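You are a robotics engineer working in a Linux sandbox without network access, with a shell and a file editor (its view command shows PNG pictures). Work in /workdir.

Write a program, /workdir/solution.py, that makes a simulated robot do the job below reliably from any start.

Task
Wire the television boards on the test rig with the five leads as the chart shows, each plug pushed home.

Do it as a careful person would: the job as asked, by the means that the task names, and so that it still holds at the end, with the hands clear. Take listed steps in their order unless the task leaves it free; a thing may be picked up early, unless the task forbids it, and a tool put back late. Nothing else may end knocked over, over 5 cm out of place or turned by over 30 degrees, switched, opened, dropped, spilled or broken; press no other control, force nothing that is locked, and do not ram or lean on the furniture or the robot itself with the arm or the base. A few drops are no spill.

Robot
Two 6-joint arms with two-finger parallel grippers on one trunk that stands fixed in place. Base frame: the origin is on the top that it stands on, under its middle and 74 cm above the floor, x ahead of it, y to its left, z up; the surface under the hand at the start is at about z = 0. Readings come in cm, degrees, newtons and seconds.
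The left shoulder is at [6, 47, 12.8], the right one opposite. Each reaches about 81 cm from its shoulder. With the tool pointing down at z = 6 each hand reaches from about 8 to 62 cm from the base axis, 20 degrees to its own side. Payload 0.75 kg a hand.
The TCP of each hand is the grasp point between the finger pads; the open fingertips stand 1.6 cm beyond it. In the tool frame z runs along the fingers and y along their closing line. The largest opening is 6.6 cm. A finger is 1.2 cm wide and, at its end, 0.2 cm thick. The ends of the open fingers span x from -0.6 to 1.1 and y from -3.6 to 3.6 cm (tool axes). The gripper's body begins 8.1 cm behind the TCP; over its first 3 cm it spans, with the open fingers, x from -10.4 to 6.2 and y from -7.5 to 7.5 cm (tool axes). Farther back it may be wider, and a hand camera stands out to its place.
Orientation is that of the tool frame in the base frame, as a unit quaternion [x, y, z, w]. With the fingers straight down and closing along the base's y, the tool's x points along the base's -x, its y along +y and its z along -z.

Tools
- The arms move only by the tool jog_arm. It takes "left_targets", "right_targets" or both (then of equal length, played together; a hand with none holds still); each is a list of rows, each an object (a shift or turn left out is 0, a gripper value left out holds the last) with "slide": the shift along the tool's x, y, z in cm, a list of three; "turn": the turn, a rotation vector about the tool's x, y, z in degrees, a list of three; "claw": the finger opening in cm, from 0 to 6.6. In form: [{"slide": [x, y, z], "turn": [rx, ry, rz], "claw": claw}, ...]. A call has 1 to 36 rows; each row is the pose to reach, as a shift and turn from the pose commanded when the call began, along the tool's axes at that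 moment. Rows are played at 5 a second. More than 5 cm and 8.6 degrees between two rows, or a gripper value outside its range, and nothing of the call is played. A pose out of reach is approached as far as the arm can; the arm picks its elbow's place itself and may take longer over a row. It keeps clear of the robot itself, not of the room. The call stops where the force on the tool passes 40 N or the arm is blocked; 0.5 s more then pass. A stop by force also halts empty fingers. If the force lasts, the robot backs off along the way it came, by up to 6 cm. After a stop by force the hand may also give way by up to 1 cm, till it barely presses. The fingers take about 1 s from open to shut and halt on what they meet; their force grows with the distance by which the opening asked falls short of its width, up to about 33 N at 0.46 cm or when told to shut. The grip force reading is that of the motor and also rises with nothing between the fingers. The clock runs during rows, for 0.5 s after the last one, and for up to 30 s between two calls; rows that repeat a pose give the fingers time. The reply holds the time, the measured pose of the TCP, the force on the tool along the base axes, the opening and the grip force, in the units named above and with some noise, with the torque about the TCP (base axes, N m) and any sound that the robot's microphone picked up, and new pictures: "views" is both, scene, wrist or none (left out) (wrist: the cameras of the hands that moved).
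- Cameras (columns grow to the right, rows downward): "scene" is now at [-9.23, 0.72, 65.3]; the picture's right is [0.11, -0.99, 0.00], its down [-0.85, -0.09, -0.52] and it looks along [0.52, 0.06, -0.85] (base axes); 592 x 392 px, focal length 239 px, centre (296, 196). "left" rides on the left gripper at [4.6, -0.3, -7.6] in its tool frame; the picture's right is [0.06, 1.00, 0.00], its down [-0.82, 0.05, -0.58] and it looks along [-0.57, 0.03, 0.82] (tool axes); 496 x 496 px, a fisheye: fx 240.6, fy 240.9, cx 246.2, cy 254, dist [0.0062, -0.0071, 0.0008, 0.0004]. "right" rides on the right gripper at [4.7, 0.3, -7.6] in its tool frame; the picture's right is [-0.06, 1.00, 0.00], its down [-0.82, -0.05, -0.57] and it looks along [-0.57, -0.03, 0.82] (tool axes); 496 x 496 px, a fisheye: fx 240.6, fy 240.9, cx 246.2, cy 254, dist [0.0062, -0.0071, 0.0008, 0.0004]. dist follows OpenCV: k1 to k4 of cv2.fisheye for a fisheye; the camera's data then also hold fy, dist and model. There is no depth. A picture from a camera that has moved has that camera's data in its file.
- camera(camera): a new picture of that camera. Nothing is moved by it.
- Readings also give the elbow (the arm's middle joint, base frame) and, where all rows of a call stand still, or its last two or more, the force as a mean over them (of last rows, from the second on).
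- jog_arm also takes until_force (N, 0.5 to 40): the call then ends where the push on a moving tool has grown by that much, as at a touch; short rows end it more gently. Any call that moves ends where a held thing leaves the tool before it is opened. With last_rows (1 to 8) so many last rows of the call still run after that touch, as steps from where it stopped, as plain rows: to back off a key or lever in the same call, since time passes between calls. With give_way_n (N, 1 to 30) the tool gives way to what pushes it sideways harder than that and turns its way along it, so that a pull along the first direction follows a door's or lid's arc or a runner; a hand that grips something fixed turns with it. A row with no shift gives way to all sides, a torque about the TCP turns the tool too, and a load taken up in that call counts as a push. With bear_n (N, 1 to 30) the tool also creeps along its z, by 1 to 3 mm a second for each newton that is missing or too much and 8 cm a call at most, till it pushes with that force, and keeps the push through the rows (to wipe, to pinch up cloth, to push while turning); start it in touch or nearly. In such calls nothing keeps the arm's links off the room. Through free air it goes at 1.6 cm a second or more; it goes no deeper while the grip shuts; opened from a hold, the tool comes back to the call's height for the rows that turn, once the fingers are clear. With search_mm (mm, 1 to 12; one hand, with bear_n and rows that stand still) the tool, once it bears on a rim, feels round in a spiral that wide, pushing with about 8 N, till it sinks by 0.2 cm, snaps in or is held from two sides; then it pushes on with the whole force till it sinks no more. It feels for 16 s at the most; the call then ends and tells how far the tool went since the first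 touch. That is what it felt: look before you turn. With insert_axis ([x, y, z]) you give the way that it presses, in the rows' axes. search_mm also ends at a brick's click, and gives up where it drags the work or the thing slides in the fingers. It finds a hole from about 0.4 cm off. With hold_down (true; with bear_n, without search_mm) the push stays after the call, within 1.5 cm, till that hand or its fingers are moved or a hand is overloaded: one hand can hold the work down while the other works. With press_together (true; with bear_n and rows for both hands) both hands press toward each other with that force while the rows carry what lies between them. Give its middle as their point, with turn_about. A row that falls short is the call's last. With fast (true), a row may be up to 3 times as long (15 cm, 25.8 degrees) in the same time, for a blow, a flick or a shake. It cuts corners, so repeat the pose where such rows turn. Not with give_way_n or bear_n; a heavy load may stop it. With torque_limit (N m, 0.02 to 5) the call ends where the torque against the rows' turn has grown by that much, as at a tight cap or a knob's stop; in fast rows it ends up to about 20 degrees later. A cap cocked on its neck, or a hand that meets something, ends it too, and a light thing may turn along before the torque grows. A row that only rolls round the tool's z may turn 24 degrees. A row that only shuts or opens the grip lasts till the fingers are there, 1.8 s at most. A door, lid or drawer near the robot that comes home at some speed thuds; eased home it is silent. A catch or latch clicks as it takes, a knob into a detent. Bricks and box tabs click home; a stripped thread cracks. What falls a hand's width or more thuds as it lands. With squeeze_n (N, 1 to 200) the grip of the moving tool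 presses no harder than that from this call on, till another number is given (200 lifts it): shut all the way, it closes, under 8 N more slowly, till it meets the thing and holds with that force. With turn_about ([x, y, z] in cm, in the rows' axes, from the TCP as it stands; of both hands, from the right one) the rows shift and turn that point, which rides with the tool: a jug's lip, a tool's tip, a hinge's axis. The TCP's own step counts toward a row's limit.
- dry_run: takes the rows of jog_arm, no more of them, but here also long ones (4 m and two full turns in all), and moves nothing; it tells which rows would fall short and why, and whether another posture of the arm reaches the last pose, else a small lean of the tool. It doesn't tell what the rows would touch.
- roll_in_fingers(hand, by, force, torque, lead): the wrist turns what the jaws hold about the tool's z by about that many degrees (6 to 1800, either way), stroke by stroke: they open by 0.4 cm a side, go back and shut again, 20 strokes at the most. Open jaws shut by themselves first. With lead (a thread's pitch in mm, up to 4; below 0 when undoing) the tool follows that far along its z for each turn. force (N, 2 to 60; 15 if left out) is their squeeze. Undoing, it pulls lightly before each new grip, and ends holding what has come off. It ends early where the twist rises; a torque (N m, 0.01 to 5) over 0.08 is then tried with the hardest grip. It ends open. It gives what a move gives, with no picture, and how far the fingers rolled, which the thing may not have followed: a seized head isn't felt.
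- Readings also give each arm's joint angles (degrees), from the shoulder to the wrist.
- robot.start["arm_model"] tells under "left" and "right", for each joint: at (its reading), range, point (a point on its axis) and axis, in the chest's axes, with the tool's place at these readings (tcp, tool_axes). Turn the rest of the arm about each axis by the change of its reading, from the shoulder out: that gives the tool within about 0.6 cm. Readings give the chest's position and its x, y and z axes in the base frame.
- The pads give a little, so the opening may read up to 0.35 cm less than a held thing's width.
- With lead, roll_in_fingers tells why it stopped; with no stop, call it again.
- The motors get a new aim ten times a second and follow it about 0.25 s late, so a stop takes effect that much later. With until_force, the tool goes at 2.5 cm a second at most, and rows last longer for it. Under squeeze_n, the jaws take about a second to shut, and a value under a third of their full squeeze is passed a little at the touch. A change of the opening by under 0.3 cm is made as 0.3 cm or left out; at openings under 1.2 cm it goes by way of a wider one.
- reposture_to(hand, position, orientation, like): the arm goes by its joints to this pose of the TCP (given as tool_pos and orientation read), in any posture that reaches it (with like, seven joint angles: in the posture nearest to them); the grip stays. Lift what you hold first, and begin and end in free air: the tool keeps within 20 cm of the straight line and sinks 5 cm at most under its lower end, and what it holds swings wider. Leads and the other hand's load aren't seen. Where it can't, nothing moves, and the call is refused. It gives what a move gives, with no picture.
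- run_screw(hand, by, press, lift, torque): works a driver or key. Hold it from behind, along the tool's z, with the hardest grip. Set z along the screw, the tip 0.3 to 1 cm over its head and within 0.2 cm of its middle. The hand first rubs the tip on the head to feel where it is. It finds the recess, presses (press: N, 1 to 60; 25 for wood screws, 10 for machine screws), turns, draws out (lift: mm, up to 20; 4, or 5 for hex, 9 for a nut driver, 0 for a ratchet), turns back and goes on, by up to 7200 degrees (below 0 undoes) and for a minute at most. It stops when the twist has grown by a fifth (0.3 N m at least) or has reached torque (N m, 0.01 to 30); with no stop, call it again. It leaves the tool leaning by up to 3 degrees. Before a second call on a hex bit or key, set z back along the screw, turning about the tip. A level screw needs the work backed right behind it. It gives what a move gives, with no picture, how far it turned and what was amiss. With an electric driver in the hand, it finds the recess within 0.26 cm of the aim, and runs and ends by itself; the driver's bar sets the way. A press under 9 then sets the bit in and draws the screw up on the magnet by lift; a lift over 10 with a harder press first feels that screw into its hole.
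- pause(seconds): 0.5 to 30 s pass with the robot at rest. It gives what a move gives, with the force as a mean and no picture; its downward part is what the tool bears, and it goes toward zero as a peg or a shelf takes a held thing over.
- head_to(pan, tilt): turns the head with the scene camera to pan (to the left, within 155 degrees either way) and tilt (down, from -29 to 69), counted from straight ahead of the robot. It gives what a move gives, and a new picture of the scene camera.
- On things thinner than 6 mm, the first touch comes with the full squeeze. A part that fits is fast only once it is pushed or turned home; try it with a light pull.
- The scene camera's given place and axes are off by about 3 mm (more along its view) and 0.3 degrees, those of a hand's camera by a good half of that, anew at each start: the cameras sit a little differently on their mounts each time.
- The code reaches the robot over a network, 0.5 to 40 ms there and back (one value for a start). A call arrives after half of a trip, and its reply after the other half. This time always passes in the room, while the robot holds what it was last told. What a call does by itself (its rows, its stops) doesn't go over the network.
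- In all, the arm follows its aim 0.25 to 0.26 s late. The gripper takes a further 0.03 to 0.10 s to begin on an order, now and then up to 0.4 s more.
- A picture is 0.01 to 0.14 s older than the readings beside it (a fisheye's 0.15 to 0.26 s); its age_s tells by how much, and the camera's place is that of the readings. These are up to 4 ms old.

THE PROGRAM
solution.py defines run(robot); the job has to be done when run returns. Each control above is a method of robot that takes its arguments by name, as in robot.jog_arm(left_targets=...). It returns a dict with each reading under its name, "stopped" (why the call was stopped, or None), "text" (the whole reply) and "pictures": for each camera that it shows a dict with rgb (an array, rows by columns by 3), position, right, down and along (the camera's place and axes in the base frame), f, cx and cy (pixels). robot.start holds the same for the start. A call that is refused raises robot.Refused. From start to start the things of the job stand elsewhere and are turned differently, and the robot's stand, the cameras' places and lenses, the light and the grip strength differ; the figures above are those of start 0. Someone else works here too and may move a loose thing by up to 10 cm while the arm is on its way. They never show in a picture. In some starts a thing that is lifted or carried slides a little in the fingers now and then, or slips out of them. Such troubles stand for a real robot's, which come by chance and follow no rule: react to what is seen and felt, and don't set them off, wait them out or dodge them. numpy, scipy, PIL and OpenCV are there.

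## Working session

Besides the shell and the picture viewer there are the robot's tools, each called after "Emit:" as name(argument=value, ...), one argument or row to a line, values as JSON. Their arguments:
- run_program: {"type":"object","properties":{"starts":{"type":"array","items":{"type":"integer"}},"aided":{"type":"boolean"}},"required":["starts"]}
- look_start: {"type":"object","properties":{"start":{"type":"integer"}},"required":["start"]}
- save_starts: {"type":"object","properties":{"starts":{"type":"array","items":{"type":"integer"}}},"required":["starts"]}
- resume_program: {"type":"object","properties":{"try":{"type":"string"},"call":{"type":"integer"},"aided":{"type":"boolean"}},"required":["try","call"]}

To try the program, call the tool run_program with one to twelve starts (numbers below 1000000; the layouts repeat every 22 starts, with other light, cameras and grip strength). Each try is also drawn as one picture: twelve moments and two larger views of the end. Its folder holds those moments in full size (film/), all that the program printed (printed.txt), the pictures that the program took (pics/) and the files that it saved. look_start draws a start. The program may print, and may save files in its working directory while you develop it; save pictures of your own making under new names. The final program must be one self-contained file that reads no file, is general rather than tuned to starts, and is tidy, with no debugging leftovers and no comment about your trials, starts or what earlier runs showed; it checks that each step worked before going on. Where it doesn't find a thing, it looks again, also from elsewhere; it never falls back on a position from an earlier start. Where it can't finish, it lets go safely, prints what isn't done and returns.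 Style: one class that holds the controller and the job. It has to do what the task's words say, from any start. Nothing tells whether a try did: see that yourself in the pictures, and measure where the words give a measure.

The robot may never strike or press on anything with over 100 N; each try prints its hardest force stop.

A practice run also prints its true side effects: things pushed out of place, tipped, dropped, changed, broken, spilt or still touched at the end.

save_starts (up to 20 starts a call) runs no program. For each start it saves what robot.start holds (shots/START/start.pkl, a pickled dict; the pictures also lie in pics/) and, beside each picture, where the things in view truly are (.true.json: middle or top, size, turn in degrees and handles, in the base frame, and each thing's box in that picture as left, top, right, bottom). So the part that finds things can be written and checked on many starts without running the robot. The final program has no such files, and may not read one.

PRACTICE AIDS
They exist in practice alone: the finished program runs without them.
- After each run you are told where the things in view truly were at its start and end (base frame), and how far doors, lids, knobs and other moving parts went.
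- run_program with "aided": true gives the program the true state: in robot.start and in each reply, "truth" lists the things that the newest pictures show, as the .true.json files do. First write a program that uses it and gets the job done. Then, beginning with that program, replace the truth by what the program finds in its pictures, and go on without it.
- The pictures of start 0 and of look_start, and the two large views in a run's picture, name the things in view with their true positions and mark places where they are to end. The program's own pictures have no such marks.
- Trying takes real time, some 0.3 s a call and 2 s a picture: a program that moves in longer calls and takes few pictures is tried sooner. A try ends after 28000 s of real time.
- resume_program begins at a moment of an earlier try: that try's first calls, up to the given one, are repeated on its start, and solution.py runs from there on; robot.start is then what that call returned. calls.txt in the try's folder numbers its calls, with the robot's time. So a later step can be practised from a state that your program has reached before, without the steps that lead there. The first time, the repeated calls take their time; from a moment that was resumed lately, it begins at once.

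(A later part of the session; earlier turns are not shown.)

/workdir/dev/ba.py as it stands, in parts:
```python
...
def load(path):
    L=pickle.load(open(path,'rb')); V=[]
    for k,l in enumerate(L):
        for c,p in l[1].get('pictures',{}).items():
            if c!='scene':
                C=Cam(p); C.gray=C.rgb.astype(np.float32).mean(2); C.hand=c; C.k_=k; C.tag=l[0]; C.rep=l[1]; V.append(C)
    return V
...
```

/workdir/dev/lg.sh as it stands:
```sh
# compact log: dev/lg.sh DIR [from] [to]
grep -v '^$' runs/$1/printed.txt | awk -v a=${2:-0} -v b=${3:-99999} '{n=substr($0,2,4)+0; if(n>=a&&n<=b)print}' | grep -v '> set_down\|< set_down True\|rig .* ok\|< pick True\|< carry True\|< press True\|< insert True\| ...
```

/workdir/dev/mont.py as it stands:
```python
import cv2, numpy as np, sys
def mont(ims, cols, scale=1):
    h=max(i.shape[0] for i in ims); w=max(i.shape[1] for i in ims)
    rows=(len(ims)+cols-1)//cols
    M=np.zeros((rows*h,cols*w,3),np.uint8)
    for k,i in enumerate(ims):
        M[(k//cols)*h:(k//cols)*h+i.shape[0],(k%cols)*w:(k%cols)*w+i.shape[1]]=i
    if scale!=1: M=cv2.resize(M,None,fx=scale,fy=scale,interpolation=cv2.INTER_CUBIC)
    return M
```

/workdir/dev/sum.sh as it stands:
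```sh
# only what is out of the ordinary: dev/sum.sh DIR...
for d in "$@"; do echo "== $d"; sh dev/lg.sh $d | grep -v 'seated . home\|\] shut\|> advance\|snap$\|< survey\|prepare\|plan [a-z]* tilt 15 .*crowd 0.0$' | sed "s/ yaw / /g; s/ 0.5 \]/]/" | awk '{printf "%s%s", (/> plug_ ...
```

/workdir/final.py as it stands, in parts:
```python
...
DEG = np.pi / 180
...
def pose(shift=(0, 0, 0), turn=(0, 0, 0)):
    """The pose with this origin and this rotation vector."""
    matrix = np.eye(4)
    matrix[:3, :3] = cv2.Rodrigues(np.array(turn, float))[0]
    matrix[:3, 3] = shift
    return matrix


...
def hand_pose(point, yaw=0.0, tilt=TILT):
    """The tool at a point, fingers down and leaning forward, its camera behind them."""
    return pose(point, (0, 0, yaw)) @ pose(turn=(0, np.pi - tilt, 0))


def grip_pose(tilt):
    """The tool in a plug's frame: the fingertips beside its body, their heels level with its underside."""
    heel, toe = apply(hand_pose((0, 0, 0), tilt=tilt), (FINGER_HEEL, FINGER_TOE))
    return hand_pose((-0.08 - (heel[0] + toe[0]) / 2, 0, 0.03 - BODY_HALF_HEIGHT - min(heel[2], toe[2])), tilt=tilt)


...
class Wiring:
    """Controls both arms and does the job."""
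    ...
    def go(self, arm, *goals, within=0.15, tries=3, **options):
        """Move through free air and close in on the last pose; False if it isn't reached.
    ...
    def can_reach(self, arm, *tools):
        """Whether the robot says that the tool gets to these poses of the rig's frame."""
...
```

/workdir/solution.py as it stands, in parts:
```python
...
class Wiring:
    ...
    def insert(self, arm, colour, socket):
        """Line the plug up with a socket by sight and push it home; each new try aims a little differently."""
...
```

```bash
cd /workdir && cat dev/rec.py; python - <<'E'
import pickle,sys
sys.path.insert(0,'.')
import solution
log,shots,to_rig,states=pickle.load(open('runs/013_start3/log.pkl','rb'))
for i in range(277,300):
    n,a,r=log[i]
    print(i,n,{k:(v if not k.endswith('targets') else (len(v),[round(x,2) for x in v[-1]['slide']])) for k,v in a.items()})
    print('    ',r['text'][:900].replace('\n',' | '))
E
```

```text
import pickle, copy, time
np.set_printoptions(linewidth=220, suppress=True, precision=2)
class Rec:
    def __init__(s, robot):
        s.r = robot; s.start = robot.start; s.log = [('start', {}, robot.start)]; s.Refused = robot.Refused
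    def __getattr__(s, n):
        f = getattr(s.r, n)
        def g(**kw):
            rep = f(**kw); s.log.append((n, kw, rep)); return rep
        return g
def fmt(T):
    z = T[:3, 2]
    return f"{T[:3,3]} yaw {heading(T)/DEG:.1f} roll {np.arcsin(T[2,1])/DEG:.1f} pitch {np.arcsin(T[2,0])/DEG:.1f}"
277 dry_run {'left_targets': (2, [8.33, 2.6, 16.45])}
     every row is in reach
278 jog_arm {'left_targets': (11, [9.43, 2.63, 10.9])}
     time: 378.0 | left_tool_pos: [16.13, 29.19, 7.26] | left_orientation: [0.043, 0.988, 0.004, 0.146] | left_force: [0.5, -0.6, 1.4] | left_mean force: [0.43, -0.05, 1.36] | left_wrist_torque: [0.08, 0.03, 0.06] | left_width: 6.59 | left_grasp_force: 0.1 | left_joint angles: [76.2, -24.5, 0.0, 147.1, -19.9, 54.6, 82.3] | left_elbow: [4.3, 53.79, 42.59] | right_tool_pos: [28.09, -42.15, 20.3] | right_orientation: [0.021, 1.0, 0.018, -0.008] | right_force: [-0.5, -0.4, -0.1] | right_mean force: [0.34, 0.01, 0.11] | right_wrist_torque: [0.0, 0.0, 0.0] | right_width: 6.59 | right_grasp_force: 0.0 | right_joint angles: [10.5, -24.7, 0.0, 119.1, 2.2, 86.1, 12.7] | right_elbow: [-1.01, -48.31, 42.49] | left joints allow a turn about the tool's z of: [250.0, -90.0] | chest position: [0.02, -0.0, 12.81] | chest axes: [[1.0, 0.0, 0.0], [0.0, 1.0, 0.0], [0.0, 0.0, 1.0]] | head pan, tilt: [-0.7, 58.4]
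279 jog_arm {'left_targets': (4, [0.02, 0.28, -0.07])}
     time: 379.4 | left_tool_pos: [16.06, 29.46, 7.14] | left_orientation: [0.043, 0.989, 0.004, 0.145] | left_force: [0.5, -2.8, 0.2] | left_mean force: [0.3, -2.49, -0.19] | left_wrist_torque: [0.01, -0.03, 0.02] | left_width: 6.59 | left_grasp_force: 0.1 | left_joint angles: [76.0, -24.9, 0.0, 147.7, -19.8, 54.5, 82.1] | left_elbow: [4.32, 54.01, 42.49] | right_tool_pos: [28.09, -42.15, 20.3] | right_orientation: [0.021, 1.0, 0.018, -0.008] | right_force: [-1.0, 0.3, -0.6] | right_mean force: [0.25, 0.23, 0.01] | right_wrist_torque: [-0.06, 0.01, 0.0] | right_width: 6.59 | right_grasp_force: 0.0 | right_joint angles: [10.5, -24.7, 0.0, 119.1, 2.2, 86.1, 12.7] | right_elbow: [-1.01, -48.31, 42.49] | left joints allow a turn about the tool's z of: [250.0, -90.0] | chest position: [0.02, -0.0, 12.81] | chest axes: [[1.0, 0.0, 0.0], [0.0, 1.0, 0.0], [0.0, 0.0, 1.0]] | head pan, tilt: [-0.7, 58.4]
280 camera {'camera': 'left'}
     taken
281 jog_arm {'left_targets': (4, [0.0, 0.0, 0.0])}
     time: 381.7 | left_tool_pos: [16.11, 29.57, 7.1] | left_orientation: [0.043, 0.989, 0.005, 0.142] | left_force: [-0.8, -2.1, 0.0] | left_mean force: [0.31, -1.48, 0.02] | left_wrist_torque: [0.05, -0.01, 0.02] | left_width: 2.54 | left_grasp_force: 0.1 | left_joint angles: [75.5, -24.9, 0.0, 147.7, -19.4, 54.5, 81.5] | left_elbow: [4.21, 54.01, 42.52] | right_tool_pos: [28.09, -42.15, 20.3] | right_orientation: [0.021, 1.0, 0.018, -0.008] | right_force: [0.5, 0.2, -0.2] | right_mean force: [0.05, -0.2, 0.02] | right_wrist_torque: [-0.01, -0.05, -0.03] | right_width: 6.59 | right_grasp_force: 0.1 | right_joint angles: [10.5, -24.7, 0.0, 119.1, 2.2, 86.1, 12.7] | right_elbow: [-1.01, -48.31, 42.49] | left joints allow a turn about the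 tool's z of: [250.0, -90.0] | chest position: [0.02, -0.0, 12.81] | chest axes: [[1.0, 0.0, 0.0], [0.0, 1.0, 0.0], [0.0, 0.0, 1.0]] | head pan, tilt: [-0.7, 58.4]
282 jog_arm {'left_targets': (8, [-0.53, 0.04, 4.01])}
     time: 383.8 | left_tool_pos: [17.73, 29.46, 3.57] | left_orientation: [0.045, 0.988, 0.007, 0.146] | left_force: [0.1, -1.7, 1.4] | left_mean force: [0.38, -0.56, 1.27] | left_wrist_torque: [0.09, 0.03, 0.05] | left_width: 2.54 | left_grasp_force: 0.1 | left_joint angles: [71.2, -17.6, 0.0, 150.7, -23.2, 43.7, 82.2] | left_elbow: [4.91, 50.18, 43.2] | right_tool_pos: [28.09, -42.15, 20.3] | right_orientation: [0.021, 1.0, 0.018, -0.008] | right_force: [-0.6, -0.3, -0.2] | right_mean force: [-0.03, 0.24, -0.11] | right_wrist_torque: [0.0, 0.03, -0.01] | right_width: 6.59 | right_grasp_force: 0.0 | right_joint angles: [10.5, -24.7, 0.0, 119.1, 2.2, 86.1, 12.7] | right_elbow: [-1.01, -48.31, 42.49] | left joints allow a turn about the tool's z of: [250.0, -90.0] | chest position: [0.02, -0.0, 12.81] | chest axes: [[1.0, 0.0, 0.0], [0.0, 1.0, 0.0], [0.0, 0.0, 1.0]] | head pan, tilt: [-0.7, 58.4]
283 camera {'camera': 'left'}
     taken
284 jog_arm {'left_targets': (4, [-0.01, 0.22, 1.07])}
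     time: 385.5 | left_tool_pos: [17.99, 29.59, 2.67] | left_orientation: [0.043, 0.989, 0.008, 0.144] | left_force: [0.7, -0.3, 1.9] | left_mean force: [0.01, -0.25, 1.69] | left_wrist_torque: [0.1, 0.07, 0.05] | left_width: 2.54 | left_grasp_force: 0.1 | left_joint angles: [70.3, -15.7, 0.0, 151.4, -24.1, 41.3, 83.1] | left_elbow: [5.19, 49.2, 43.29] | right_tool_pos: [28.1, -42.17, 20.3] | right_orientation: [0.021, 1.0, 0.018, -0.008] | right_force: [-0.1, 0.2, 0.0] | right_mean force: [-0.06, 0.17, -0.09] | right_wrist_torque: [0.03, 0.0, -0.08] | right_width: 6.59 | right_grasp_force: 0.1 | right_joint angles: [10.5, -24.7, 0.0, 119.1, 2.2, 86.1, 12.7] | right_elbow: [-1.01, -48.31, 42.49] | left joints allow a turn about the tool's z of: [260.0, -90.0] | chest position: [0.02, -0.0, 12.81] | chest axes: [[1.0, 0.0, 0.0], [0.0, 1.0, 0.0], [0.0, 0.0, 1.0]] | head pan, tilt: [-0.7, 58.4]
285 jog_arm {'left_targets': (6, [-0.0, -0.04, 1.1])}
     time: 387.2 | left_tool_pos: [18.2, 29.61, 1.8] | left_orientation: [0.042, 0.988, 0.008, 0.148] | left_force: [-10.6, 10.2, 32.2] | left_mean force: [-10.83, 9.82, 30.13] | left_wrist_torque: [0.11, 0.4, 0.05] | left_width: 2.54 | left_grasp_force: 0.0 | left_joint angles: [70.0, -13.7, 0.0, 152.2, -26.2, 38.7, 85.3] | left_elbow: [5.49, 48.21, 43.41] | right_tool_pos: [28.1, -42.17, 20.3] | right_orientation: [0.021, 1.0, 0.018, -0.008] | right_force: [0.5, 0.6, -0.5] | right_mean force: [-0.13, 0.1, -0.15] | right_wrist_torque: [0.0, -0.01, 0.0] | right_width: 6.59 | right_grasp_force: 0.0 | right_joint angles: [10.5, -24.7, 0.0, 119.1, 2.2, 86.1, 12.7] | right_elbow: [-1.01, -48.31, 42.49] | left joints allow a turn about the tool's z of: [260.0, -90.0] | chest position: [0.02, -0.0, 12.81] | chest axes: [[1.0, 0.0, 0.0002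], [0.0, 1.0, 0.0003], [-0.0002, -0.0003, 1.0]] | head pan, tilt: [-0.7, 58.4]
286 jog_arm {'left_targets': (4, [-0.18, -0.32, -0.66])}
     time: 388.5 | left_tool_pos: [18.18, 29.58, 1.86] | left_orientation: [0.044, 0.988, 0.007, 0.149] | left_force: [0.5, -2.2, -0.2] | left_mean force: [0.41, -1.03, -1.02] | left_wrist_torque: [0.11, 0.02, 0.03] | left_width: 2.54 | left_grasp_force: 0.0 | left_joint angles: [70.2, -13.9, 0.0, 152.2, -26.4, 38.8, 85.4] | left_elbow: [5.47, 48.28, 43.4] | right_tool_pos: [28.1, -42.17, 20.3] | right_orientation: [0.021, 1.0, 0.018, -0.008] | right_force: [0.2, -0.3, 0.6] | right_mean force: [0.09, 0.03, 0.17] | right_wrist_torque: [0.0, -0.02, -0.02] | right_width: 6.59 | right_grasp_force: 0.1 | right_joint angles: [10.5, -24.7, 0.0, 119.1, 2.2, 86.1, 12.7] | right_elbow: [-1.01, -48.31, 42.49] | left joints allow a turn about the tool's z of: [260.0, -90.0] | chest position: [0.02, -0.0, 12.81] | chest axes: [[1.0, 0.0, 0.0], [0.0, 1.0, 0.0], [0.0, 0.0, 1.0]] | head pan, tilt: [-0.7, 58.4]
287 jog_arm {'left_targets': (4, [0.0, 0.0, 0.0])}
     time: 390.0 | left_tool_pos: [18.15, 29.65, 1.87] | left_orientation: [0.043, 0.988, 0.01, 0.15] | left_force: [-0.2, 0.1, 1.2] | left_mean force: [0.36, -0.05, -0.03] | left_wrist_torque: [-0.1, 0.02, 0.0] | left_width: 1.27 | left_grasp_force: 33.4 | left_joint angles: [70.4, -13.9, 0.0, 152.2, -26.4, 39.1, 85.6] | left_elbow: [5.47, 48.28, 43.4] | right_tool_pos: [28.1, -42.17, 20.3] | right_orientation: [0.021, 1.0, 0.018, -0.008] | right_force: [0.2, 0.8, -0.5] | right_mean force: [0.12, -0.08, -0.18] | right_wrist_torque: [-0.01, 0.01, 0.01] | right_width: 6.59 | right_grasp_force: 0.1 | right_joint angles: [10.5, -24.7, 0.0, 119.1, 2.2, 86.1, 12.7] | right_elbow: [-1.01, -48.31, 42.49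] | left joints allow a turn about the tool's z of: [260.0, -90.0] | chest position: [0.02, -0.0, 12.81] | chest axes: [[1.0, 0.0, 0.0], [0.0, 1.0, 0.0], [0.0, 0.0, 1.0]] | head pan, tilt: [-0.7, 58.4]
288 jog_arm {'left_targets': (4, [0.4, -0.08, -1.66])}
     time: 391.4 | left_tool_pos: [17.34, 29.83, 3.13] | left_orientation: [0.047, 0.988, 0.01, 0.147] | left_force: [0.4, 0.0, -3.5] | left_mean force: [0.07, 0.14, -2.91] | left_wrist_torque: [-0.05, -0.03, -0.02] | left_width: 1.27 | left_grasp_force: 33.6 | left_joint angles: [72.3, -17.4, 0.0, 151.8, -23.9, 43.3, 84.0] | left_elbow: [5.0, 50.09, 43.21] | right_tool_pos: [28.1, -42.17, 20.3] | right_orientation: [0.021, 1.0, 0.018, -0.008] | right_force: [-0.3, 0.2, 0.2] | right_mean force: [-0.17, 0.04, 0.14] | right_wrist_torque: [-0.01, 0.0, 0.01] | right_width: 6.59 | right_grasp_force: 0.0 | right_joint angles: [10.5, -24.7, 0.0, 119.1, 2.2, 86.1, 12.7] | right_elbow: [-1.01, -48.31, 42.49] | left joints allow a turn about the tool's z of: [260.0, -90.0] | chest position: [0.02, -0.0, 12.81] | chest axes: [[1.0, 0.0, 0.0], [0.0, 1.0, 0.0], [0.0, 0.0, 1.0]] | head pan, tilt: [-0.7, 58.4]
289 jog_arm {'left_targets': (9, [-0.14, 8.24, 1.85])}
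     time: 393.0 | left_tool_pos: [17.98, 35.67, 3.3] | left_orientation: [-0.094, 0.984, 0.028, 0.147] | left_force: [0.9, -3.2, -0.5] | left_wrist_torque: [-0.09, -0.05, -0.05] | left_width: 1.27 | left_grasp_force: 33.1 | left_joint angles: [64.1, -26.3, 0.0, 158.0, -23.1, 47.7, 90.6] | left_elbow: [2.51, 54.21, 42.3] | left hand out of reach, approached as far as the arm can: row 5 (row 5: the arm would meet the robot's body; short by 1.6 cm and 4.0 degrees) | right_tool_pos: [28.1, -42.17, 20.3] | right_orientation: [0.021, 1.0, 0.018, -0.008] | right_force: [-1.0, -0.2, -0.2] | right_wrist_torque: [0.03, 0.0, -0.02] | right_width: 6.59 | right_grasp_force: 0.1 | right_joint angles: [10.5, -24.7, 0.0, 119.1, 2.2, 86.1, 12.7] | right_elbow: [-1.01, -48.31, 42.49] | left joints allow a turn about the tool's z of: [0.0, -20.0] | chest position: [0.02, -0.0, 12.81] | chest axes: [[1.0, 0.0, 0.0], [0.0, 1.0, 0.0], [0.0, 0.0, 1.0]] | 
290 jog_arm {'left_targets': (4, [0.0, 0.0, 0.0])}
     time: 394.5 | left_tool_pos: [17.97, 35.72, 3.39] | left_orientation: [-0.102, 0.983, 0.023, 0.149] | left_force: [1.7, -4.1, -3.6] | left_mean force: [1.82, -4.45, -1.66] | left_wrist_torque: [0.15, -0.1, 0.18] | left_width: 2.4 | left_grasp_force: 0.1 | left_joint angles: [64.0, -27.0, 0.0, 158.3, -23.1, 47.7, 91.3] | left_elbow: [2.29, 54.48, 42.19] | right_tool_pos: [28.1, -42.18, 20.3] | right_orientation: [0.021, 1.0, 0.018, -0.008] | right_force: [-0.2, 0.0, -0.5] | right_mean force: [0.11, -0.02, -0.08] | right_wrist_torque: [0.04, -0.01, 0.0] | right_width: 6.59 | right_grasp_force: 0.0 | right_joint angles: [10.5, -24.7, 0.0, 119.1, 2.2, 86.1, 12.7] | right_elbow: [-1.01, -48.31, 42.49] | left joints allow a turn about the tool's z of: [0.0, -50.0] | chest position: [0.02, -0.0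, 12.81] | chest axes: [[1.0, 0.0, 0.0], [0.0, 1.0, 0.0], [0.0, 0.0, 1.0]] | head pan, tilt: [-0.7, 58.4]
291 jog_arm {'left_targets': (8, [0.51, -1.31, -5.8])}
     time: 396.7 | left_tool_pos: [15.99, 34.36, 8.27] | left_orientation: [-0.07, 0.986, 0.022, 0.153] | left_force: [0.3, 0.5, -1.6] | left_mean force: [0.78, -0.5, -1.93] | left_wrist_torque: [-0.06, -0.07, -0.06] | left_width: 2.48 | left_grasp_force: 0.2 | left_joint angles: [73.8, -34.9, 0.0, 151.7, -19.9, 63.4, 90.9] | left_elbow: [2.61, 58.79, 40.81] | right_tool_pos: [28.1, -42.18, 20.3] | right_orientation: [0.021, 1.0, 0.018, -0.008] | right_force: [-0.7, 0.3, -0.4] | right_mean force: [-0.22, 0.07, -0.33] | right_wrist_torque: [0.02, -0.01, 0.03] | right_width: 6.59 | right_grasp_force: 0.1 | right_joint angles: [10.5, -24.7, 0.0, 119.1, 2.2, 86.1, 12.7] | right_elbow: [-1.01, -48.31, 42.49] | left joints allow a turn about the tool's z of: [260.0, -80.0] | chest position: [0.02, -0.0, 12.81] | chest axes: [[1.0, 0.0, 0.0], [0.0, 1.0, 0.0], [0.0, 0.0, 1.0]] | head pan, tilt: [-0.7, 58.4]
292 jog_arm {'left_targets': (2, [0.78, -0.96, -2.35])}
     time: 397.6 | left_tool_pos: [14.73, 33.31, 10.2] | left_orientation: [-0.038, 0.987, 0.017, 0.156] | left_force: [-0.2, -0.5, -2.7] | left_wrist_torque: [-0.1, -0.03, -0.02] | left_width: 2.48 | left_grasp_force: 0.0 | left_joint angles: [80.0, -36.2, 0.0, 148.4, -19.4, 68.5, 91.7] | left_elbow: [3.81, 59.7, 40.51] | right_tool_pos: [28.1, -42.18, 20.3] | right_orientation: [0.021, 1.0, 0.018, -0.008] | right_force: [-0.8, -0.8, 0.1] | right_wrist_torque: [-0.02, -0.02, 0.02] | right_width: 6.59 | right_grasp_force: 0.2 | right_joint angles: [10.5, -24.7, 0.0, 119.1, 2.2, 86.1, 12.7] | right_elbow: [-1.01, -48.31, 42.49] | left joints allow a turn about the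 tool's z of: [260.0, -80.0] | chest position: [0.02, -0.0, 12.81] | chest axes: [[1.0, 0.0, 0.0], [0.0, 1.0, 0.0], [0.0, 0.0, 1.0]] | head pan, tilt: [-0.7, 58.4]
293 jog_arm {'left_targets': (4, [-1.13, 0.18, -3.2])}
     time: 398.9 | left_tool_pos: [14.69, 33.17, 13.62] | left_orientation: [-0.043, 0.988, 0.022, 0.148] | left_force: [0.2, 0.3, -1.8] | left_mean force: [-0.07, -0.14, -1.8] | left_wrist_torque: [-0.09, -0.05, -0.01] | left_width: 2.48 | left_grasp_force: 0.2 | left_joint angles: [79.0, -38.2, 0.0, 142.4, -17.6, 76.4, 88.2] | left_elbow: [3.39, 60.59, 40.08] | right_tool_pos: [28.1, -42.18, 20.3] | right_orientation: [0.021, 1.0, 0.018, -0.008] | right_force: [0.0, 0.1, 0.0] | right_mean force: [0.19, 0.27, 0.06] | right_wrist_torque: [0.01, 0.0, 0.02] | right_width: 6.59 | right_grasp_force: 0.1 | right_joint angles: [10.5, -24.7, 0.0, 119.1, 2.2, 86.1, 12.7] | right_elbow: [-1.01, -48.31, 42.49] | left joints allow a turn about the tool's z of: [260.0, -80.0] | chest position: [0.02, -0.0, 12.81] | chest axes: [[1.0, 0.0, 0.0], [0.0, 1.0, 0.0], [0.0, 0.0, 1.0]] | head pan, tilt: [-0.7, 58.4]
294 jog_arm {'left_targets': (4, [0.14, 0.19, 0.29])}
     time: 400.2 | left_tool_pos: [14.74, 33.2, 13.75] | left_orientation: [-0.043, 0.988, 0.016, 0.145] | left_force: [-0.4, -2.1, 1.1] | left_mean force: [-0.13, -1.75, 1.38] | left_wrist_torque: [0.08, -0.01, 0.05] | left_width: 2.48 | left_grasp_force: 0.0 | left_joint angles: [78.3, -38.9, 0.0, 142.4, -17.2, 76.2, 87.2] | left_elbow: [3.09, 60.91, 39.91] | right_tool_pos: [28.1, -42.18, 20.3] | right_orientation: [0.021, 1.0, 0.018, -0.008] | right_force: [0.3, -0.2, -0.7] | right_mean force: [0.1, -0.05, -0.15] | right_wrist_torque: [0.02, -0.01, 0.02] | right_width: 6.59 | right_grasp_force: 0.0 | right_joint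 angles: [10.5, -24.7, 0.0, 119.1, 2.2, 86.1, 12.7] | right_elbow: [-1.01, -48.31, 42.49] | left joints allow a turn about the tool's z of: [260.0, -80.0] | chest position: [0.02, -0.0, 12.81] | chest axes: [[1.0, 0.0, 0.0], [0.0, 1.0, 0.0], [0.0, 0.0, 1.0]] | head pan, tilt: [-0.7, 58.4]
295 jog_arm {'left_targets': (4, [-0.11, -0.07, -0.05])}
     time: 401.6 | left_tool_pos: [14.72, 33.16, 13.81] | left_orientation: [-0.042, 0.988, 0.01, 0.147] | left_force: [-0.3, -2.4, 1.6] | left_mean force: [0.17, -1.83, 1.29] | left_wrist_torque: [0.09, 0.04, 0.01] | left_width: 2.48 | left_grasp_force: 0.1 | left_joint angles: [78.5, -39.3, 0.0, 142.5, -17.3, 75.9, 87.4] | left_elbow: [3.09, 61.09, 39.8] | right_tool_pos: [28.1, -42.18, 20.3] | right_orientation: [0.021, 1.0, 0.018, -0.008] | right_force: [0.2, -0.4, 0.4] | right_mean force: [-0.14, -0.16, -0.1] | right_wrist_torque: [0.01, 0.03, -0.01] | right_width: 6.59 | right_grasp_force: 0.1 | right_joint angles: [10.5, -24.7, 0.0, 119.1, 2.2, 86.1, 12.7] | right_elbow: [-1.01, -48.31, 42.49] | left joints allow a turn about the tool's z of: [260.0, -80.0] | chest position: [0.02, -0.0, 12.81] | chest axes: [[1.0, 0.0, 0.0], [0.0, 1.0, 0.0], [0.0, 0.0, 1.0]] | head pan, tilt: [-0.7, 58.4]
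296 dry_run {'left_targets': (1, [-8.18, -18.41, -2.9])}
     every row is in reach
297 jog_arm {'left_targets': (10, [-9.01, -18.22, -3.17])}
     time: 404.1 | left_tool_pos: [24.13, 15.87, 18.91] | left_orientation: [0.029, 0.999, 0.012, 0.013] | left_force: [-0.7, 1.3, 0.1] | left_mean force: [-1.22, 2.08, -1.13] | left_wrist_torque: [0.01, 0.01, -0.04] | left_width: 6.59 | left_grasp_force: 0.0 | left_joint angles: [60.8, 0.9, 0.0, 96.5, -1.9, 83.1, 57.6] | left_elbow: [9.09, 41.4, 42.7] | right_tool_pos: [28.1, -42.18, 20.3] | right_orientation: [0.021, 1.0, 0.018, -0.008] | right_force: [0.5, -0.3, -0.3] | right_mean force: [0.09, 0.09, -0.04] | right_wrist_torque: [0.0, 0.01, 0.0] | right_width: 6.59 | right_grasp_force: 0.1 | right_joint angles: [10.4, -24.7, 0.0, 119.1, 2.2, 86.1, 12.7] | right_elbow: [-1.01, -48.31, 42.49] | left joints allow a turn about the tool's z of: [230.0, -110.0] | chest position: [0.02, -0.0, 12.81] | chest axes: [[1.0, 0.0, 0.0], [0.0, 1.0, 0.0], [0.0, 0.0, 1.0]] | head pan, tilt: [-0.7, 58.4]
298 jog_arm {'left_targets': (5, [-0.0, 0.1, 0.49])}
     time: 405.7 | left_tool_pos: [24.13, 15.85, 18.75] | left_orientation: [0.029, 0.999, 0.014, 0.01] | left_force: [-0.1, 0.6, 0.0] | left_mean force: [-0.39, 1.11, 0.53] | left_wrist_torque: [0.07, -0.01, 0.02] | left_width: 6.59 | left_grasp_force: 0.1 | left_joint angles: [60.8, 1.2, 0.0, 96.3, -1.8, 83.3, 57.7] | left_elbow: [9.19, 41.2, 42.7] | right_tool_pos: [28.1, -42.18, 20.3] | right_orientation: [0.021, 1.0, 0.018, -0.008] | right_force: [0.3, 0.2, -0.2] | right_mean force: [0.17, -0.1, 0.15] | right_wrist_torque: [-0.04, 0.03, -0.02] | right_width: 6.59 | right_grasp_force: 0.0 | right_joint angles: [10.4, -24.7, 0.0, 119.1, 2.2, 86.1, 12.7] | right_elbow: [-1.01, -48.31, 42.49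] | left joints allow a turn about the tool's z of: [230.0, -110.0] | chest position: [0.02, -0.0, 12.81] | chest axes: [[1.0, 0.0, 0.0], [0.0, 1.0, 0.0], [0.0, 0.0, 1.0]] | head pan, tilt: [-0.7, 58.4]
299 jog_arm {'left_targets': (5, [0.03, -0.02, 0.0])}
     time: 407.2 | left_tool_pos: [24.1, 15.86, 18.71] | left_orientation: [0.028, 0.999, 0.015, 0.007] | left_force: [-1.3, 2.1, -1.3] | left_mean force: [-0.74, 1.24, 0.26] | left_wrist_torque: [-0.07, 0.01, 0.0] | left_width: 6.59 | left_grasp_force: 0.1 | left_joint angles: [60.7, 1.3, 0.0, 96.3, -1.5, 83.4, 57.6] | left_elbow: [9.3, 41.21, 42.7] | right_tool_pos: [28.1, -42.18, 20.3] | right_orientation: [0.021, 1.0, 0.018, -0.008] | right_force: [0.2, -0.7, -0.3] | right_mean force: [0.17, 0.09, 0.22] | right_wrist_torque: [-0.02, 0.01, -0.01] | right_width: 6.59 | right_grasp_force: 0.0 | right_joint angles: [10.4, -24.7, 0.0, 119.1, 2.2, 86.1, 12.7] | right_elbow: [-1.01, -48.31, 42.49] | left joints allow a turn about the tool's z of: [230.0, -110.0] | chest position: [0.02, -0.0, 12.81] | chest axes: [[1.0, 0.0, 0.0], [0.0, 1.0, 0.0], [0.0, 0.0, 1.0]] | head pan, tilt: [-0.7, 58.4]
```

```bash
cd /workdir && python - <<'E'
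import pickle,sys
sys.path.insert(0,'.')
import solution
log,shots,to_rig,states=pickle.load(open('runs/013_start3/log.pkl','rb'))
print([k for k in log[289][2].keys()])
print(log[289][2]['text'])
print(to_rig)
keys=set()
import glob
for f in glob.glob('runs/01[23]*/log.pkl'):
    log=pickle.load(open(f,'rb'))[0]
    for n,a,r in log: keys|=set(r.keys())
print(keys)
E
sh dev/sum.sh 013_start0 013_start14; cat dev/lay.py | head -40
```

```text
['stopped', 'text', 'time', 'left_tool_pos', 'left_orientation', 'left_force', 'left_wrist_torque', 'left_width', 'left_grasp_force', 'left_joint angles', 'left_elbow', 'left hand out of reach, approached as far as the arm can', 'right_tool_pos', 'right_orientation', 'right_force', 'right_wrist_torque', 'right_width', 'right_grasp_force', 'right_joint angles', 'right_elbow', "left joints allow a turn about the tool's z of", 'chest position', 'chest axes', 'head pan, tilt', 'truth', 'pictures']
time: 393.0
left_tool_pos: [17.98, 35.67, 3.3]
left_orientation: [-0.094, 0.984, 0.028, 0.147]
left_force: [0.9, -3.2, -0.5]
left_wrist_torque: [-0.09, -0.05, -0.05]
left_width: 1.27
left_grasp_force: 33.1
left_joint angles: [64.1, -26.3, 0.0, 158.0, -23.1, 47.7, 90.6]
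left_elbow: [2.51, 54.21, 42.3]
left hand out of reach, approached as far as the arm can: row 5 (row 5: the arm would meet the robot's body; short by 1.6 cm and 4.0 degrees)
right_tool_pos: [28.1, -42.17, 20.3]
right_orientation: [0.021, 1.0, 0.018, -0.008]
right_force: [-1.0, -0.2, -0.2]
right_wrist_torque: [0.03, 0.0, -0.02]
right_width: 6.59
right_grasp_force: 0.1
right_joint angles: [10.5, -24.7, 0.0, 119.1, 2.2, 86.1, 12.7]
right_elbow: [-1.01, -48.31, 42.49]
left joints allow a turn about the tool's z of: [0.0, -20.0]
chest position: [0.02, -0.0, 12.81]
chest axes: [[1.0, 0.0, 0.0], [0.0, 1.0, 0.0], [0.0, 0.0, 1.0]]
head pan, tilt: [-0.7, 58.4]
[[  1.     0.     0.   -32.24]
 [ -0.     1.    -0.    -0.04]
 [ -0.     0.     1.    -0.01]
 [  0.     0.     0.     1.  ]]
{'left hand out of reach, approached as far as the arm can', 'chest position', 'left hand would fall short', 'head pan, tilt', "left joints allow a turn about the tool's z of", 'right_wrist_torque', 'chest axes', 'right_elbow', 'left_width', 'right_grasp_force', 'left_force', 'left_mean force', 'stops so far', 'left_orientation', 'left_tool_pos', 'left_elbow', 'left_grasp_force', 'heard', 'truth', 'left_wrist_torque', 'pictures', 'right_tool_pos', 'stopped in row 3 (left hand)', 'every row is in reach', 'right_mean force', 'left_joint angles', 'arm_model', 'right_force', 'right_joint angles', 'stopped in row 4 (left hand)', 'text', 'right_orientation', 'stopped', "right joints allow a turn about the tool's z of", 'taken', 'right_width', 'time'}
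== 013_start0

[ 10] > lay_aside green [-7.8, -14.2, -2.6, -20.4]  ;[ 26] > lay_down right green [-12. 2.39] 15.0
[ 35] > plug_in blue [ -7.59 -12.84] 33.6 6
[ 67] > plug_in blue [ -2.82 -19.04] -15.4 7
[102] > plug_in yellow [ -3.12 -17.16] -24.3 5  ;[103] plan right tilt 5 slack 22.7 9.3 crowd 0.31  ;[105] again TILTED [ -3.16 -17.07 0.69] -25.7 roll 7.5 pitch -22.7  ;[109] again TILTED [ -3.21 -17.03 0.8 ] -26.3 roll 8.8 pitch -22.7
[137] > plug_in yellow [-10.95 -27.42] -73.2 8
[172] > plug_in green [-12.08 2.38] 15.0 9
[210] > plug_in green [-8.52 2.31] 52.7 4  ;[219] move F [-1.14, -1.35, 13.01] miss [-0. -0.15 0.35] 
[244] > plug_in black [-6.98 20.61] -22.1 3  ;[254] move F [-5.47, 4.83, 13.83] miss [-0.16 -0.13 0.28] 
[281] > plug_in black [-6.19 20.79] 40.6 2  ;[289] move F [-3.18, 0.85, 13.7] miss [-0.02 -0.09 0.28] 
[315] > plug_in red [-4.71 31.31] 31.9 1  ;[323] move F [-3.89, 0.1, 12.59] miss [ 0.01 -0.1 0.28] 
[348] > plug_in red [-7.63 35.85] 53.1 0  ;[357] move F [-5.3, -0.74, 18.05] miss [ 0.01 -0.23 0.25]   ;All five leads are plugged home.
== 013_start14
  ;[ 10] NOT OVER yellow blue
[ 10] > lay_aside green [-7.8, -14.2, -2.6, -20.4]  ;[ 24] > lay_down right green [-7. 2.39] 15.0  ;[ 33] OVER yellow blue
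[ 33] > lay_aside yellow [-7.8, -14.2, -7.1, -13.2]  ;[ 45] > lay_down right yellow [-10. -19.15] -15.0
[ 54] > plug_in blue [ -4.35 -13.27] 32.8 7
[ 84] > lay_aside yellow [-7.8, -14.2]  ;[ 90] again TILTED [ -7.76 -16.67 2.08] -15.7 roll -1.8 pitch 8.3  ;[ 90] SIDESTEP -1.2  ;[ 93] again TILTED [ -6.95 -16.91 2.02] -15.3 roll -3.8 pitch -31.2  ;[ 96] > lay_down right yellow [ -8. -19.15] -15.0
[105] > plug_in blue [-5.57 -5.31] 35.3 6
[144] > plug_in yellow [ -9.96 -16.6] -53.2 5  ;[148] again TILTED [-10.01 -16.44 1.31] -52.5 roll 3.3 pitch 8.4  ;[148] SIDESTEP -0.3  ;[151] again TILTED [-10.01 -16.49 1.21] -51.4 roll 3.5 pitch 10.7  ;[174] < press FAILED  ;[193] < press FAILED  ;[212] < press FAILED
[239] > plug_in yellow [ -6.68 -25.55] -54.6 8
[277] > plug_in green [-7.1 2.31] 16.5 9
[315] > plug_in green [-7.92 -0.51] 38.8 4  ;[330] held BAD 23 0.88 d [ 0.12 -0.01 -0.18] [ -0.21 -23.54 0.54] toe [ 0.3 -0.01 -0.02] tilt -8 w 1.29  ;[330] < insert FAILED  ;[330] > lay_down right green [-8. 2.58] -0.0
[339] > plug_in green [-8.18 2.59] 45.6 4
[374] > plug_in black [-5.7 22.57] 20.6 3
[416] > plug_in black [-9.53 21.79] 60.4 2
[452] > plug_in red [-16.48 28.84] -6.4 1
[483] > plug_in red [-13.37 34.93] 77.2 0  ;[491] rig left BAD 8 1.0 [0. 0. 0.] [0. 0. 0.] at [-13.51 34.25 4.02]  ;All five leads are plugged home.
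import sys,pickle,json,time; sys.path.insert(0,'dev')
exec(open('src/10_head.py').read())
from mont import mont
W={'red':(0,1),'black':(2,3),'green':(4,9),'yellow':(5,8),'blue':(6,7)}
ims=[]
for s in range(20):
    S=pickle.load(open(f'shots/{s}/start.pkl','rb')); P=S['pictures']['scene']
    v=make_view(P,camera_pose(P),lens_mask(P)); rig=find_rig(v); v.camera=inverse(rig)@v.camera
    T=json.load(open(f'shots/{s}/pics/000_scene.true.json'))['things']; out=''
    for c in W:
        tr=sorted([t for t in T if t['name']==c+' plug'],key=lambda t:-t['centre'][1])
        for t,k in zip(tr,W[c]):
            p=apply(inverse(rig),t['centre']); out+=f"{p[0]:4.0f}{p[1]-SOCKET_Y[k]:4.0f}{(t['yaw']+270)%360-180:4.0f},"
        out+=' |'
    print(f'{s:2d} {rig[0,3]:3.0f}{rig[1,3]:4.0f} |',out)
    rgb,_=plane_view(v,pose((0,0,.5)),np.arange(6,-30,-0.2),np.arange(50,-46,-0.2)); ims.append(np.clip(rgb*1.1,0,255).astype(np.uint8)[...,::-1])
cv2.imwrite('dev/v/a.png',mont(ims,3))
```

```bash
cd /workdir && cat > dev/probe_near.py <<'E'

def run(robot):
    w = Wiring(robot)
    arm = w.arms['left']
    w.go(arm, hand_pose((29, 40, 12)), within=1)
    base = arm.points[0]
    print('base', base)
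    for az in (-70, -45, -20):
        for tilt in (5, 15, 25):
            out = []
            for yaw in (-60, -20, 15, 60):
                lo, hi = 10., 30.
                for _ in range(5):
                    r = (lo + hi) / 2
                    plug = pose((base[0] + r * np.cos(az * DEG), base[1] + r * np.sin(az * DEG), 0.5), (0, 0, yaw * DEG))
                    g = grip_pose(tilt * DEG)
                    if w.can_reach(arm, plug @ g @ pose((0, 0, -5.5)), plug @ g): hi = r
                    else: lo = r
                out.append(round(hi, 1))
            print('az', az, 'tilt', tilt, out)
E
cat final.py dev/probe_near.py > solution.py; python dev/lay.py
```

```text
 0  32   0 |   -8   7  30,  -5  10  32, |  -4   9 -30,  -7  12 -21, |  -6   8 -18, -12  20 -18, |  -5 -23 -21, -10 -16 -20, |  -7  -5  34,  -5  -4  34, |
 1  42   5 |  -10   8 -31, -14  11 -31, |  -5  10 -37,  -9  12 -37, |  -7  13  12,  -3  24  12, | -15 -20   8, -13 -13   8, |  -4  -3  -7,  -5  -3  -7, |
 2  38  -5 |   -3   7 -18,  -5   9 -18, | -10  11 -15, -12  12 -15, | -13   9  20,  -7  21  20, |  -6 -20  10,  -4 -14  10, |  -5  -5   4,  -5  -5   4, |
 3  32   0 |  -14  -0  -5, -15   1  -5, |  -5  11  10,  -4  12  10, |  -9  11   5,  -7  22   5, | -12 -19 -29, -15 -12 -30, | -11  -1  14, -10  -1  15, |
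 4  42  -5 |   -6  11   7,  -5  13   7, |  -7   5  28,  -4   6  28, | -11  13   2, -10  24   2, |  -8 -21  10,  -6 -15  10, |  -8  -5   0,  -8  -6   0, |
 5  32  -0 |    1  10 -39,  -3  13 -39, | -14   8  16, -12   9  16, |  -4  13  -1,  -4  24  -1, | -17 -16 -17, -20  -9 -17, |  -6  -0  -8,  -7  -1  -8, |
 6  32   0 |   -7   8  19,  -5  10  19, |  -5  10   2,  -5  10   2, |  -3  11  -2,  -4  22  -1, |  -6 -24 -27, -11 -17 -27, | -10   6  16,  -9   5  12, |
 7  37  -5 |   -1  10 -31,  -5  13 -31, |  -7  13   6,  -6  14   6, | -11  13  21,  -5  25  21, | -14 -11  27,  -9  -3  27, | -11   6  30,  -8   7  30, |
 8  42   0 |   -5  12 -35,  -9  15 -35, |  -4   5  -5,  -4   6  -5, | -10  12  -2, -10  23  -2, | -11 -17 -20, -14 -10 -20, |  -6   0 -31,  -9   1 -31, |
 9  38  -0 |   -4  14  27,  -2  16  28, |  -5  14 -25,  -6  15 -24, |  -9   9  -1, -10  20  -1, |  -8 -20 -33, -14 -12 -33, | -14  -3  25, -11  -3  25, |
10  32  -0 |  -17   7  11, -16   9  11, |  -5  16  -9,  -6  16  -9, |  -7  11  -3,  -8  21  -3, | -11 -19 -24, -14 -11 -20, | -10  -2  10, -10  -1  14, |
11  32   0 |  -13  -2   8, -12   1  10, |  -7   2 -18,  -8   3 -18, |  -5   2  -5,  -7  13  -5, |  -7 -20 -10,  -9 -13 -10, |  -5  -2   0,  -5  -2   0, |
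12  32   0 |  -14  -1  17, -12   2  17, |  -6  12  -5,  -7  13  -5, | -13   8  27,  -5  21  28, |  -7 -21 -16, -10 -14 -16, |  -5  -5  -2,  -4  -4  -2, |
13  33   5 |   -0  11 -31,  -4  14 -31, | -14   9   7, -13  10   7, |  -9  10  -3, -10  21  -3, | -13 -20  21,  -9 -13  21, |  -8  -4 -24, -10  -4 -24, |
14  42 -10 |  -16   6  -6, -16   7  -6, |  -8  13  18,  -6  15  18, |  -5  12  -6,  -7  23  -6, | -10 -10   1, -10  -4   1, |  -7   1  20,  -5   1  20, |
15  37  -5 |   -8   5 -33, -12   8 -33, |  -3  12  -1,  -3  12  -1, |  -8  13   4,  -6  23   4, |  -8 -19 -24, -13 -11 -24, |  -8  -0   1,  -8  -1   1, |
16  36  -5 |   -5   7 -34,  -9  10 -34, | -11   9  18,  -8  11  18, |  -4   9 -17,  -9  20 -17, | -11 -10  31,  -6  -3  31, |  -4  -2   0,  -4  -2   0, |
17  37 -10 |  -16  -0  10, -17  -1  -4, |  -8   9  -8,  -9  10  -8, | -12  10  18,  -5  23  14, | -15  -9 -16, -18  -3 -16, |  -7  -1  -6,  -7  -1  -7, |
18  37  -5 |   -5  10 -27,  -8  12 -27, | -11  10   7, -10  11   7, |  -7  13  -5,  -8  24  -5, |  -5 -23 -17,  -9 -16 -17, | -12   1  15, -11   1  15, |
19  42  -0 |   -2   8 -32,  -5  11 -32, | -11   7  -2, -12   8  -2, |  -3  11   1,  -3  22   1, |  -9 -17  24,  -4 -10  24, | -15   7  21, -13   7  21, |
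```

Emit:
run_program(
  starts=[3],
  aided=true,
)

```text
start 3: the program ran to its end; ended at 7 s after 181 calls; force stops 0; side effects: none; picture: runs/014_start3/film.png
truly, at the start (base frame, cm): red lead middle [9.7, 26.6, 0.3]; red plug middle [18.3, 29.2, 0.5], turned -95.0 degrees; red plug middle [17.6, 22.6, 0.5], turned -95.0 degrees; black lead middle [19.2, 21.5, 0.3]; black plug middle [26.8, 26.1, 0.5], turned -80.0 degrees; black plug middle [27.9, 19.7, 0.5], turned -80.0 degrees; blue lead middle [13.7, -13.9, 0.3]; blue plug middle [21.0, -8.9, 0.5], turned -76.0 degrees; blue plug middle [22.4, -14.9, 0.5], turned -75.0 degrees; yellow lead middle [10.5, -22.9, 0.4]; yellow plug middle [20.3, -21.8, 0.5], turned -119.0 degrees; yellow plug middle [16.8, -32.3, 0.5], turned -120.0 degrees; green lead middle [14.2, 3.6, 0.2]; green plug middle [23.2, 13.4, 0.5], turned -85.0 degrees; green plug middle [24.8, -4.5, 0.5], turned -85.0 degrees; wiring chart middle [55.7, 0.9, 11.5], turned -90.0 degrees
truly, at the end (base frame, cm): red lead middle [9.7, 26.6, 0.3]; red plug middle [18.3, 29.2, 0.5], turned -95.0 degrees; red plug middle [17.6, 22.6, 0.5], turned -95.0 degrees; black lead middle [19.2, 21.5, 0.3]; black plug middle [26.8, 26.1, 0.5], turned -80.0 degrees; black plug middle [27.9, 19.7, 0.5], turned -80.0 degrees; blue lead middle [13.7, -13.9, 0.3]; blue plug middle [21.0, -8.9, 0.5], turned -76.0 degrees; blue plug middle [22.4, -14.9, 0.5], turned -75.0 degrees; yellow lead middle [10.5, -22.9, 0.4]; yellow plug middle [20.3, -21.8, 0.5], turned -119.0 degrees; yellow plug middle [16.8, -32.3, 0.5], turned -120.0 degrees; green lead middle [14.2, 3.6, 0.2]; green plug middle [23.2, 13.4, 0.5], turned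 -85.0 degrees; green plug middle [24.8, -4.5, 0.5], turned -85.0 degrees; wiring chart middle [55.7, 0.9, 11.5], turned -90.0 degrees
base [ 6.02939988 46.99879906  8.01      ]
az -70 tilt 5 [15.6, 17.5, 16.9, 16.2]
az -70 tilt 15 [18.1, 18.1, 18.1, 15.6]
az -70 tilt 25 [20.6, 20.0, 18.1, 14.4]
az -45 tilt 5 [15.0, 16.2, 18.8, 18.1]
az -45 tilt 15 [19.4, 18.1, 18.8, 17.5]
az -45 tilt 25 [21.9, 19.4, 20.6, 16.9]
az -20 tilt 5 [17.5, 14.4, 16.2, 18.1]
az -20 tilt 15 [18.8, 19.4, 18.1, 18.1]
az -20 tilt 25 [20.0, 21.9, 20.0, 19.4]
```

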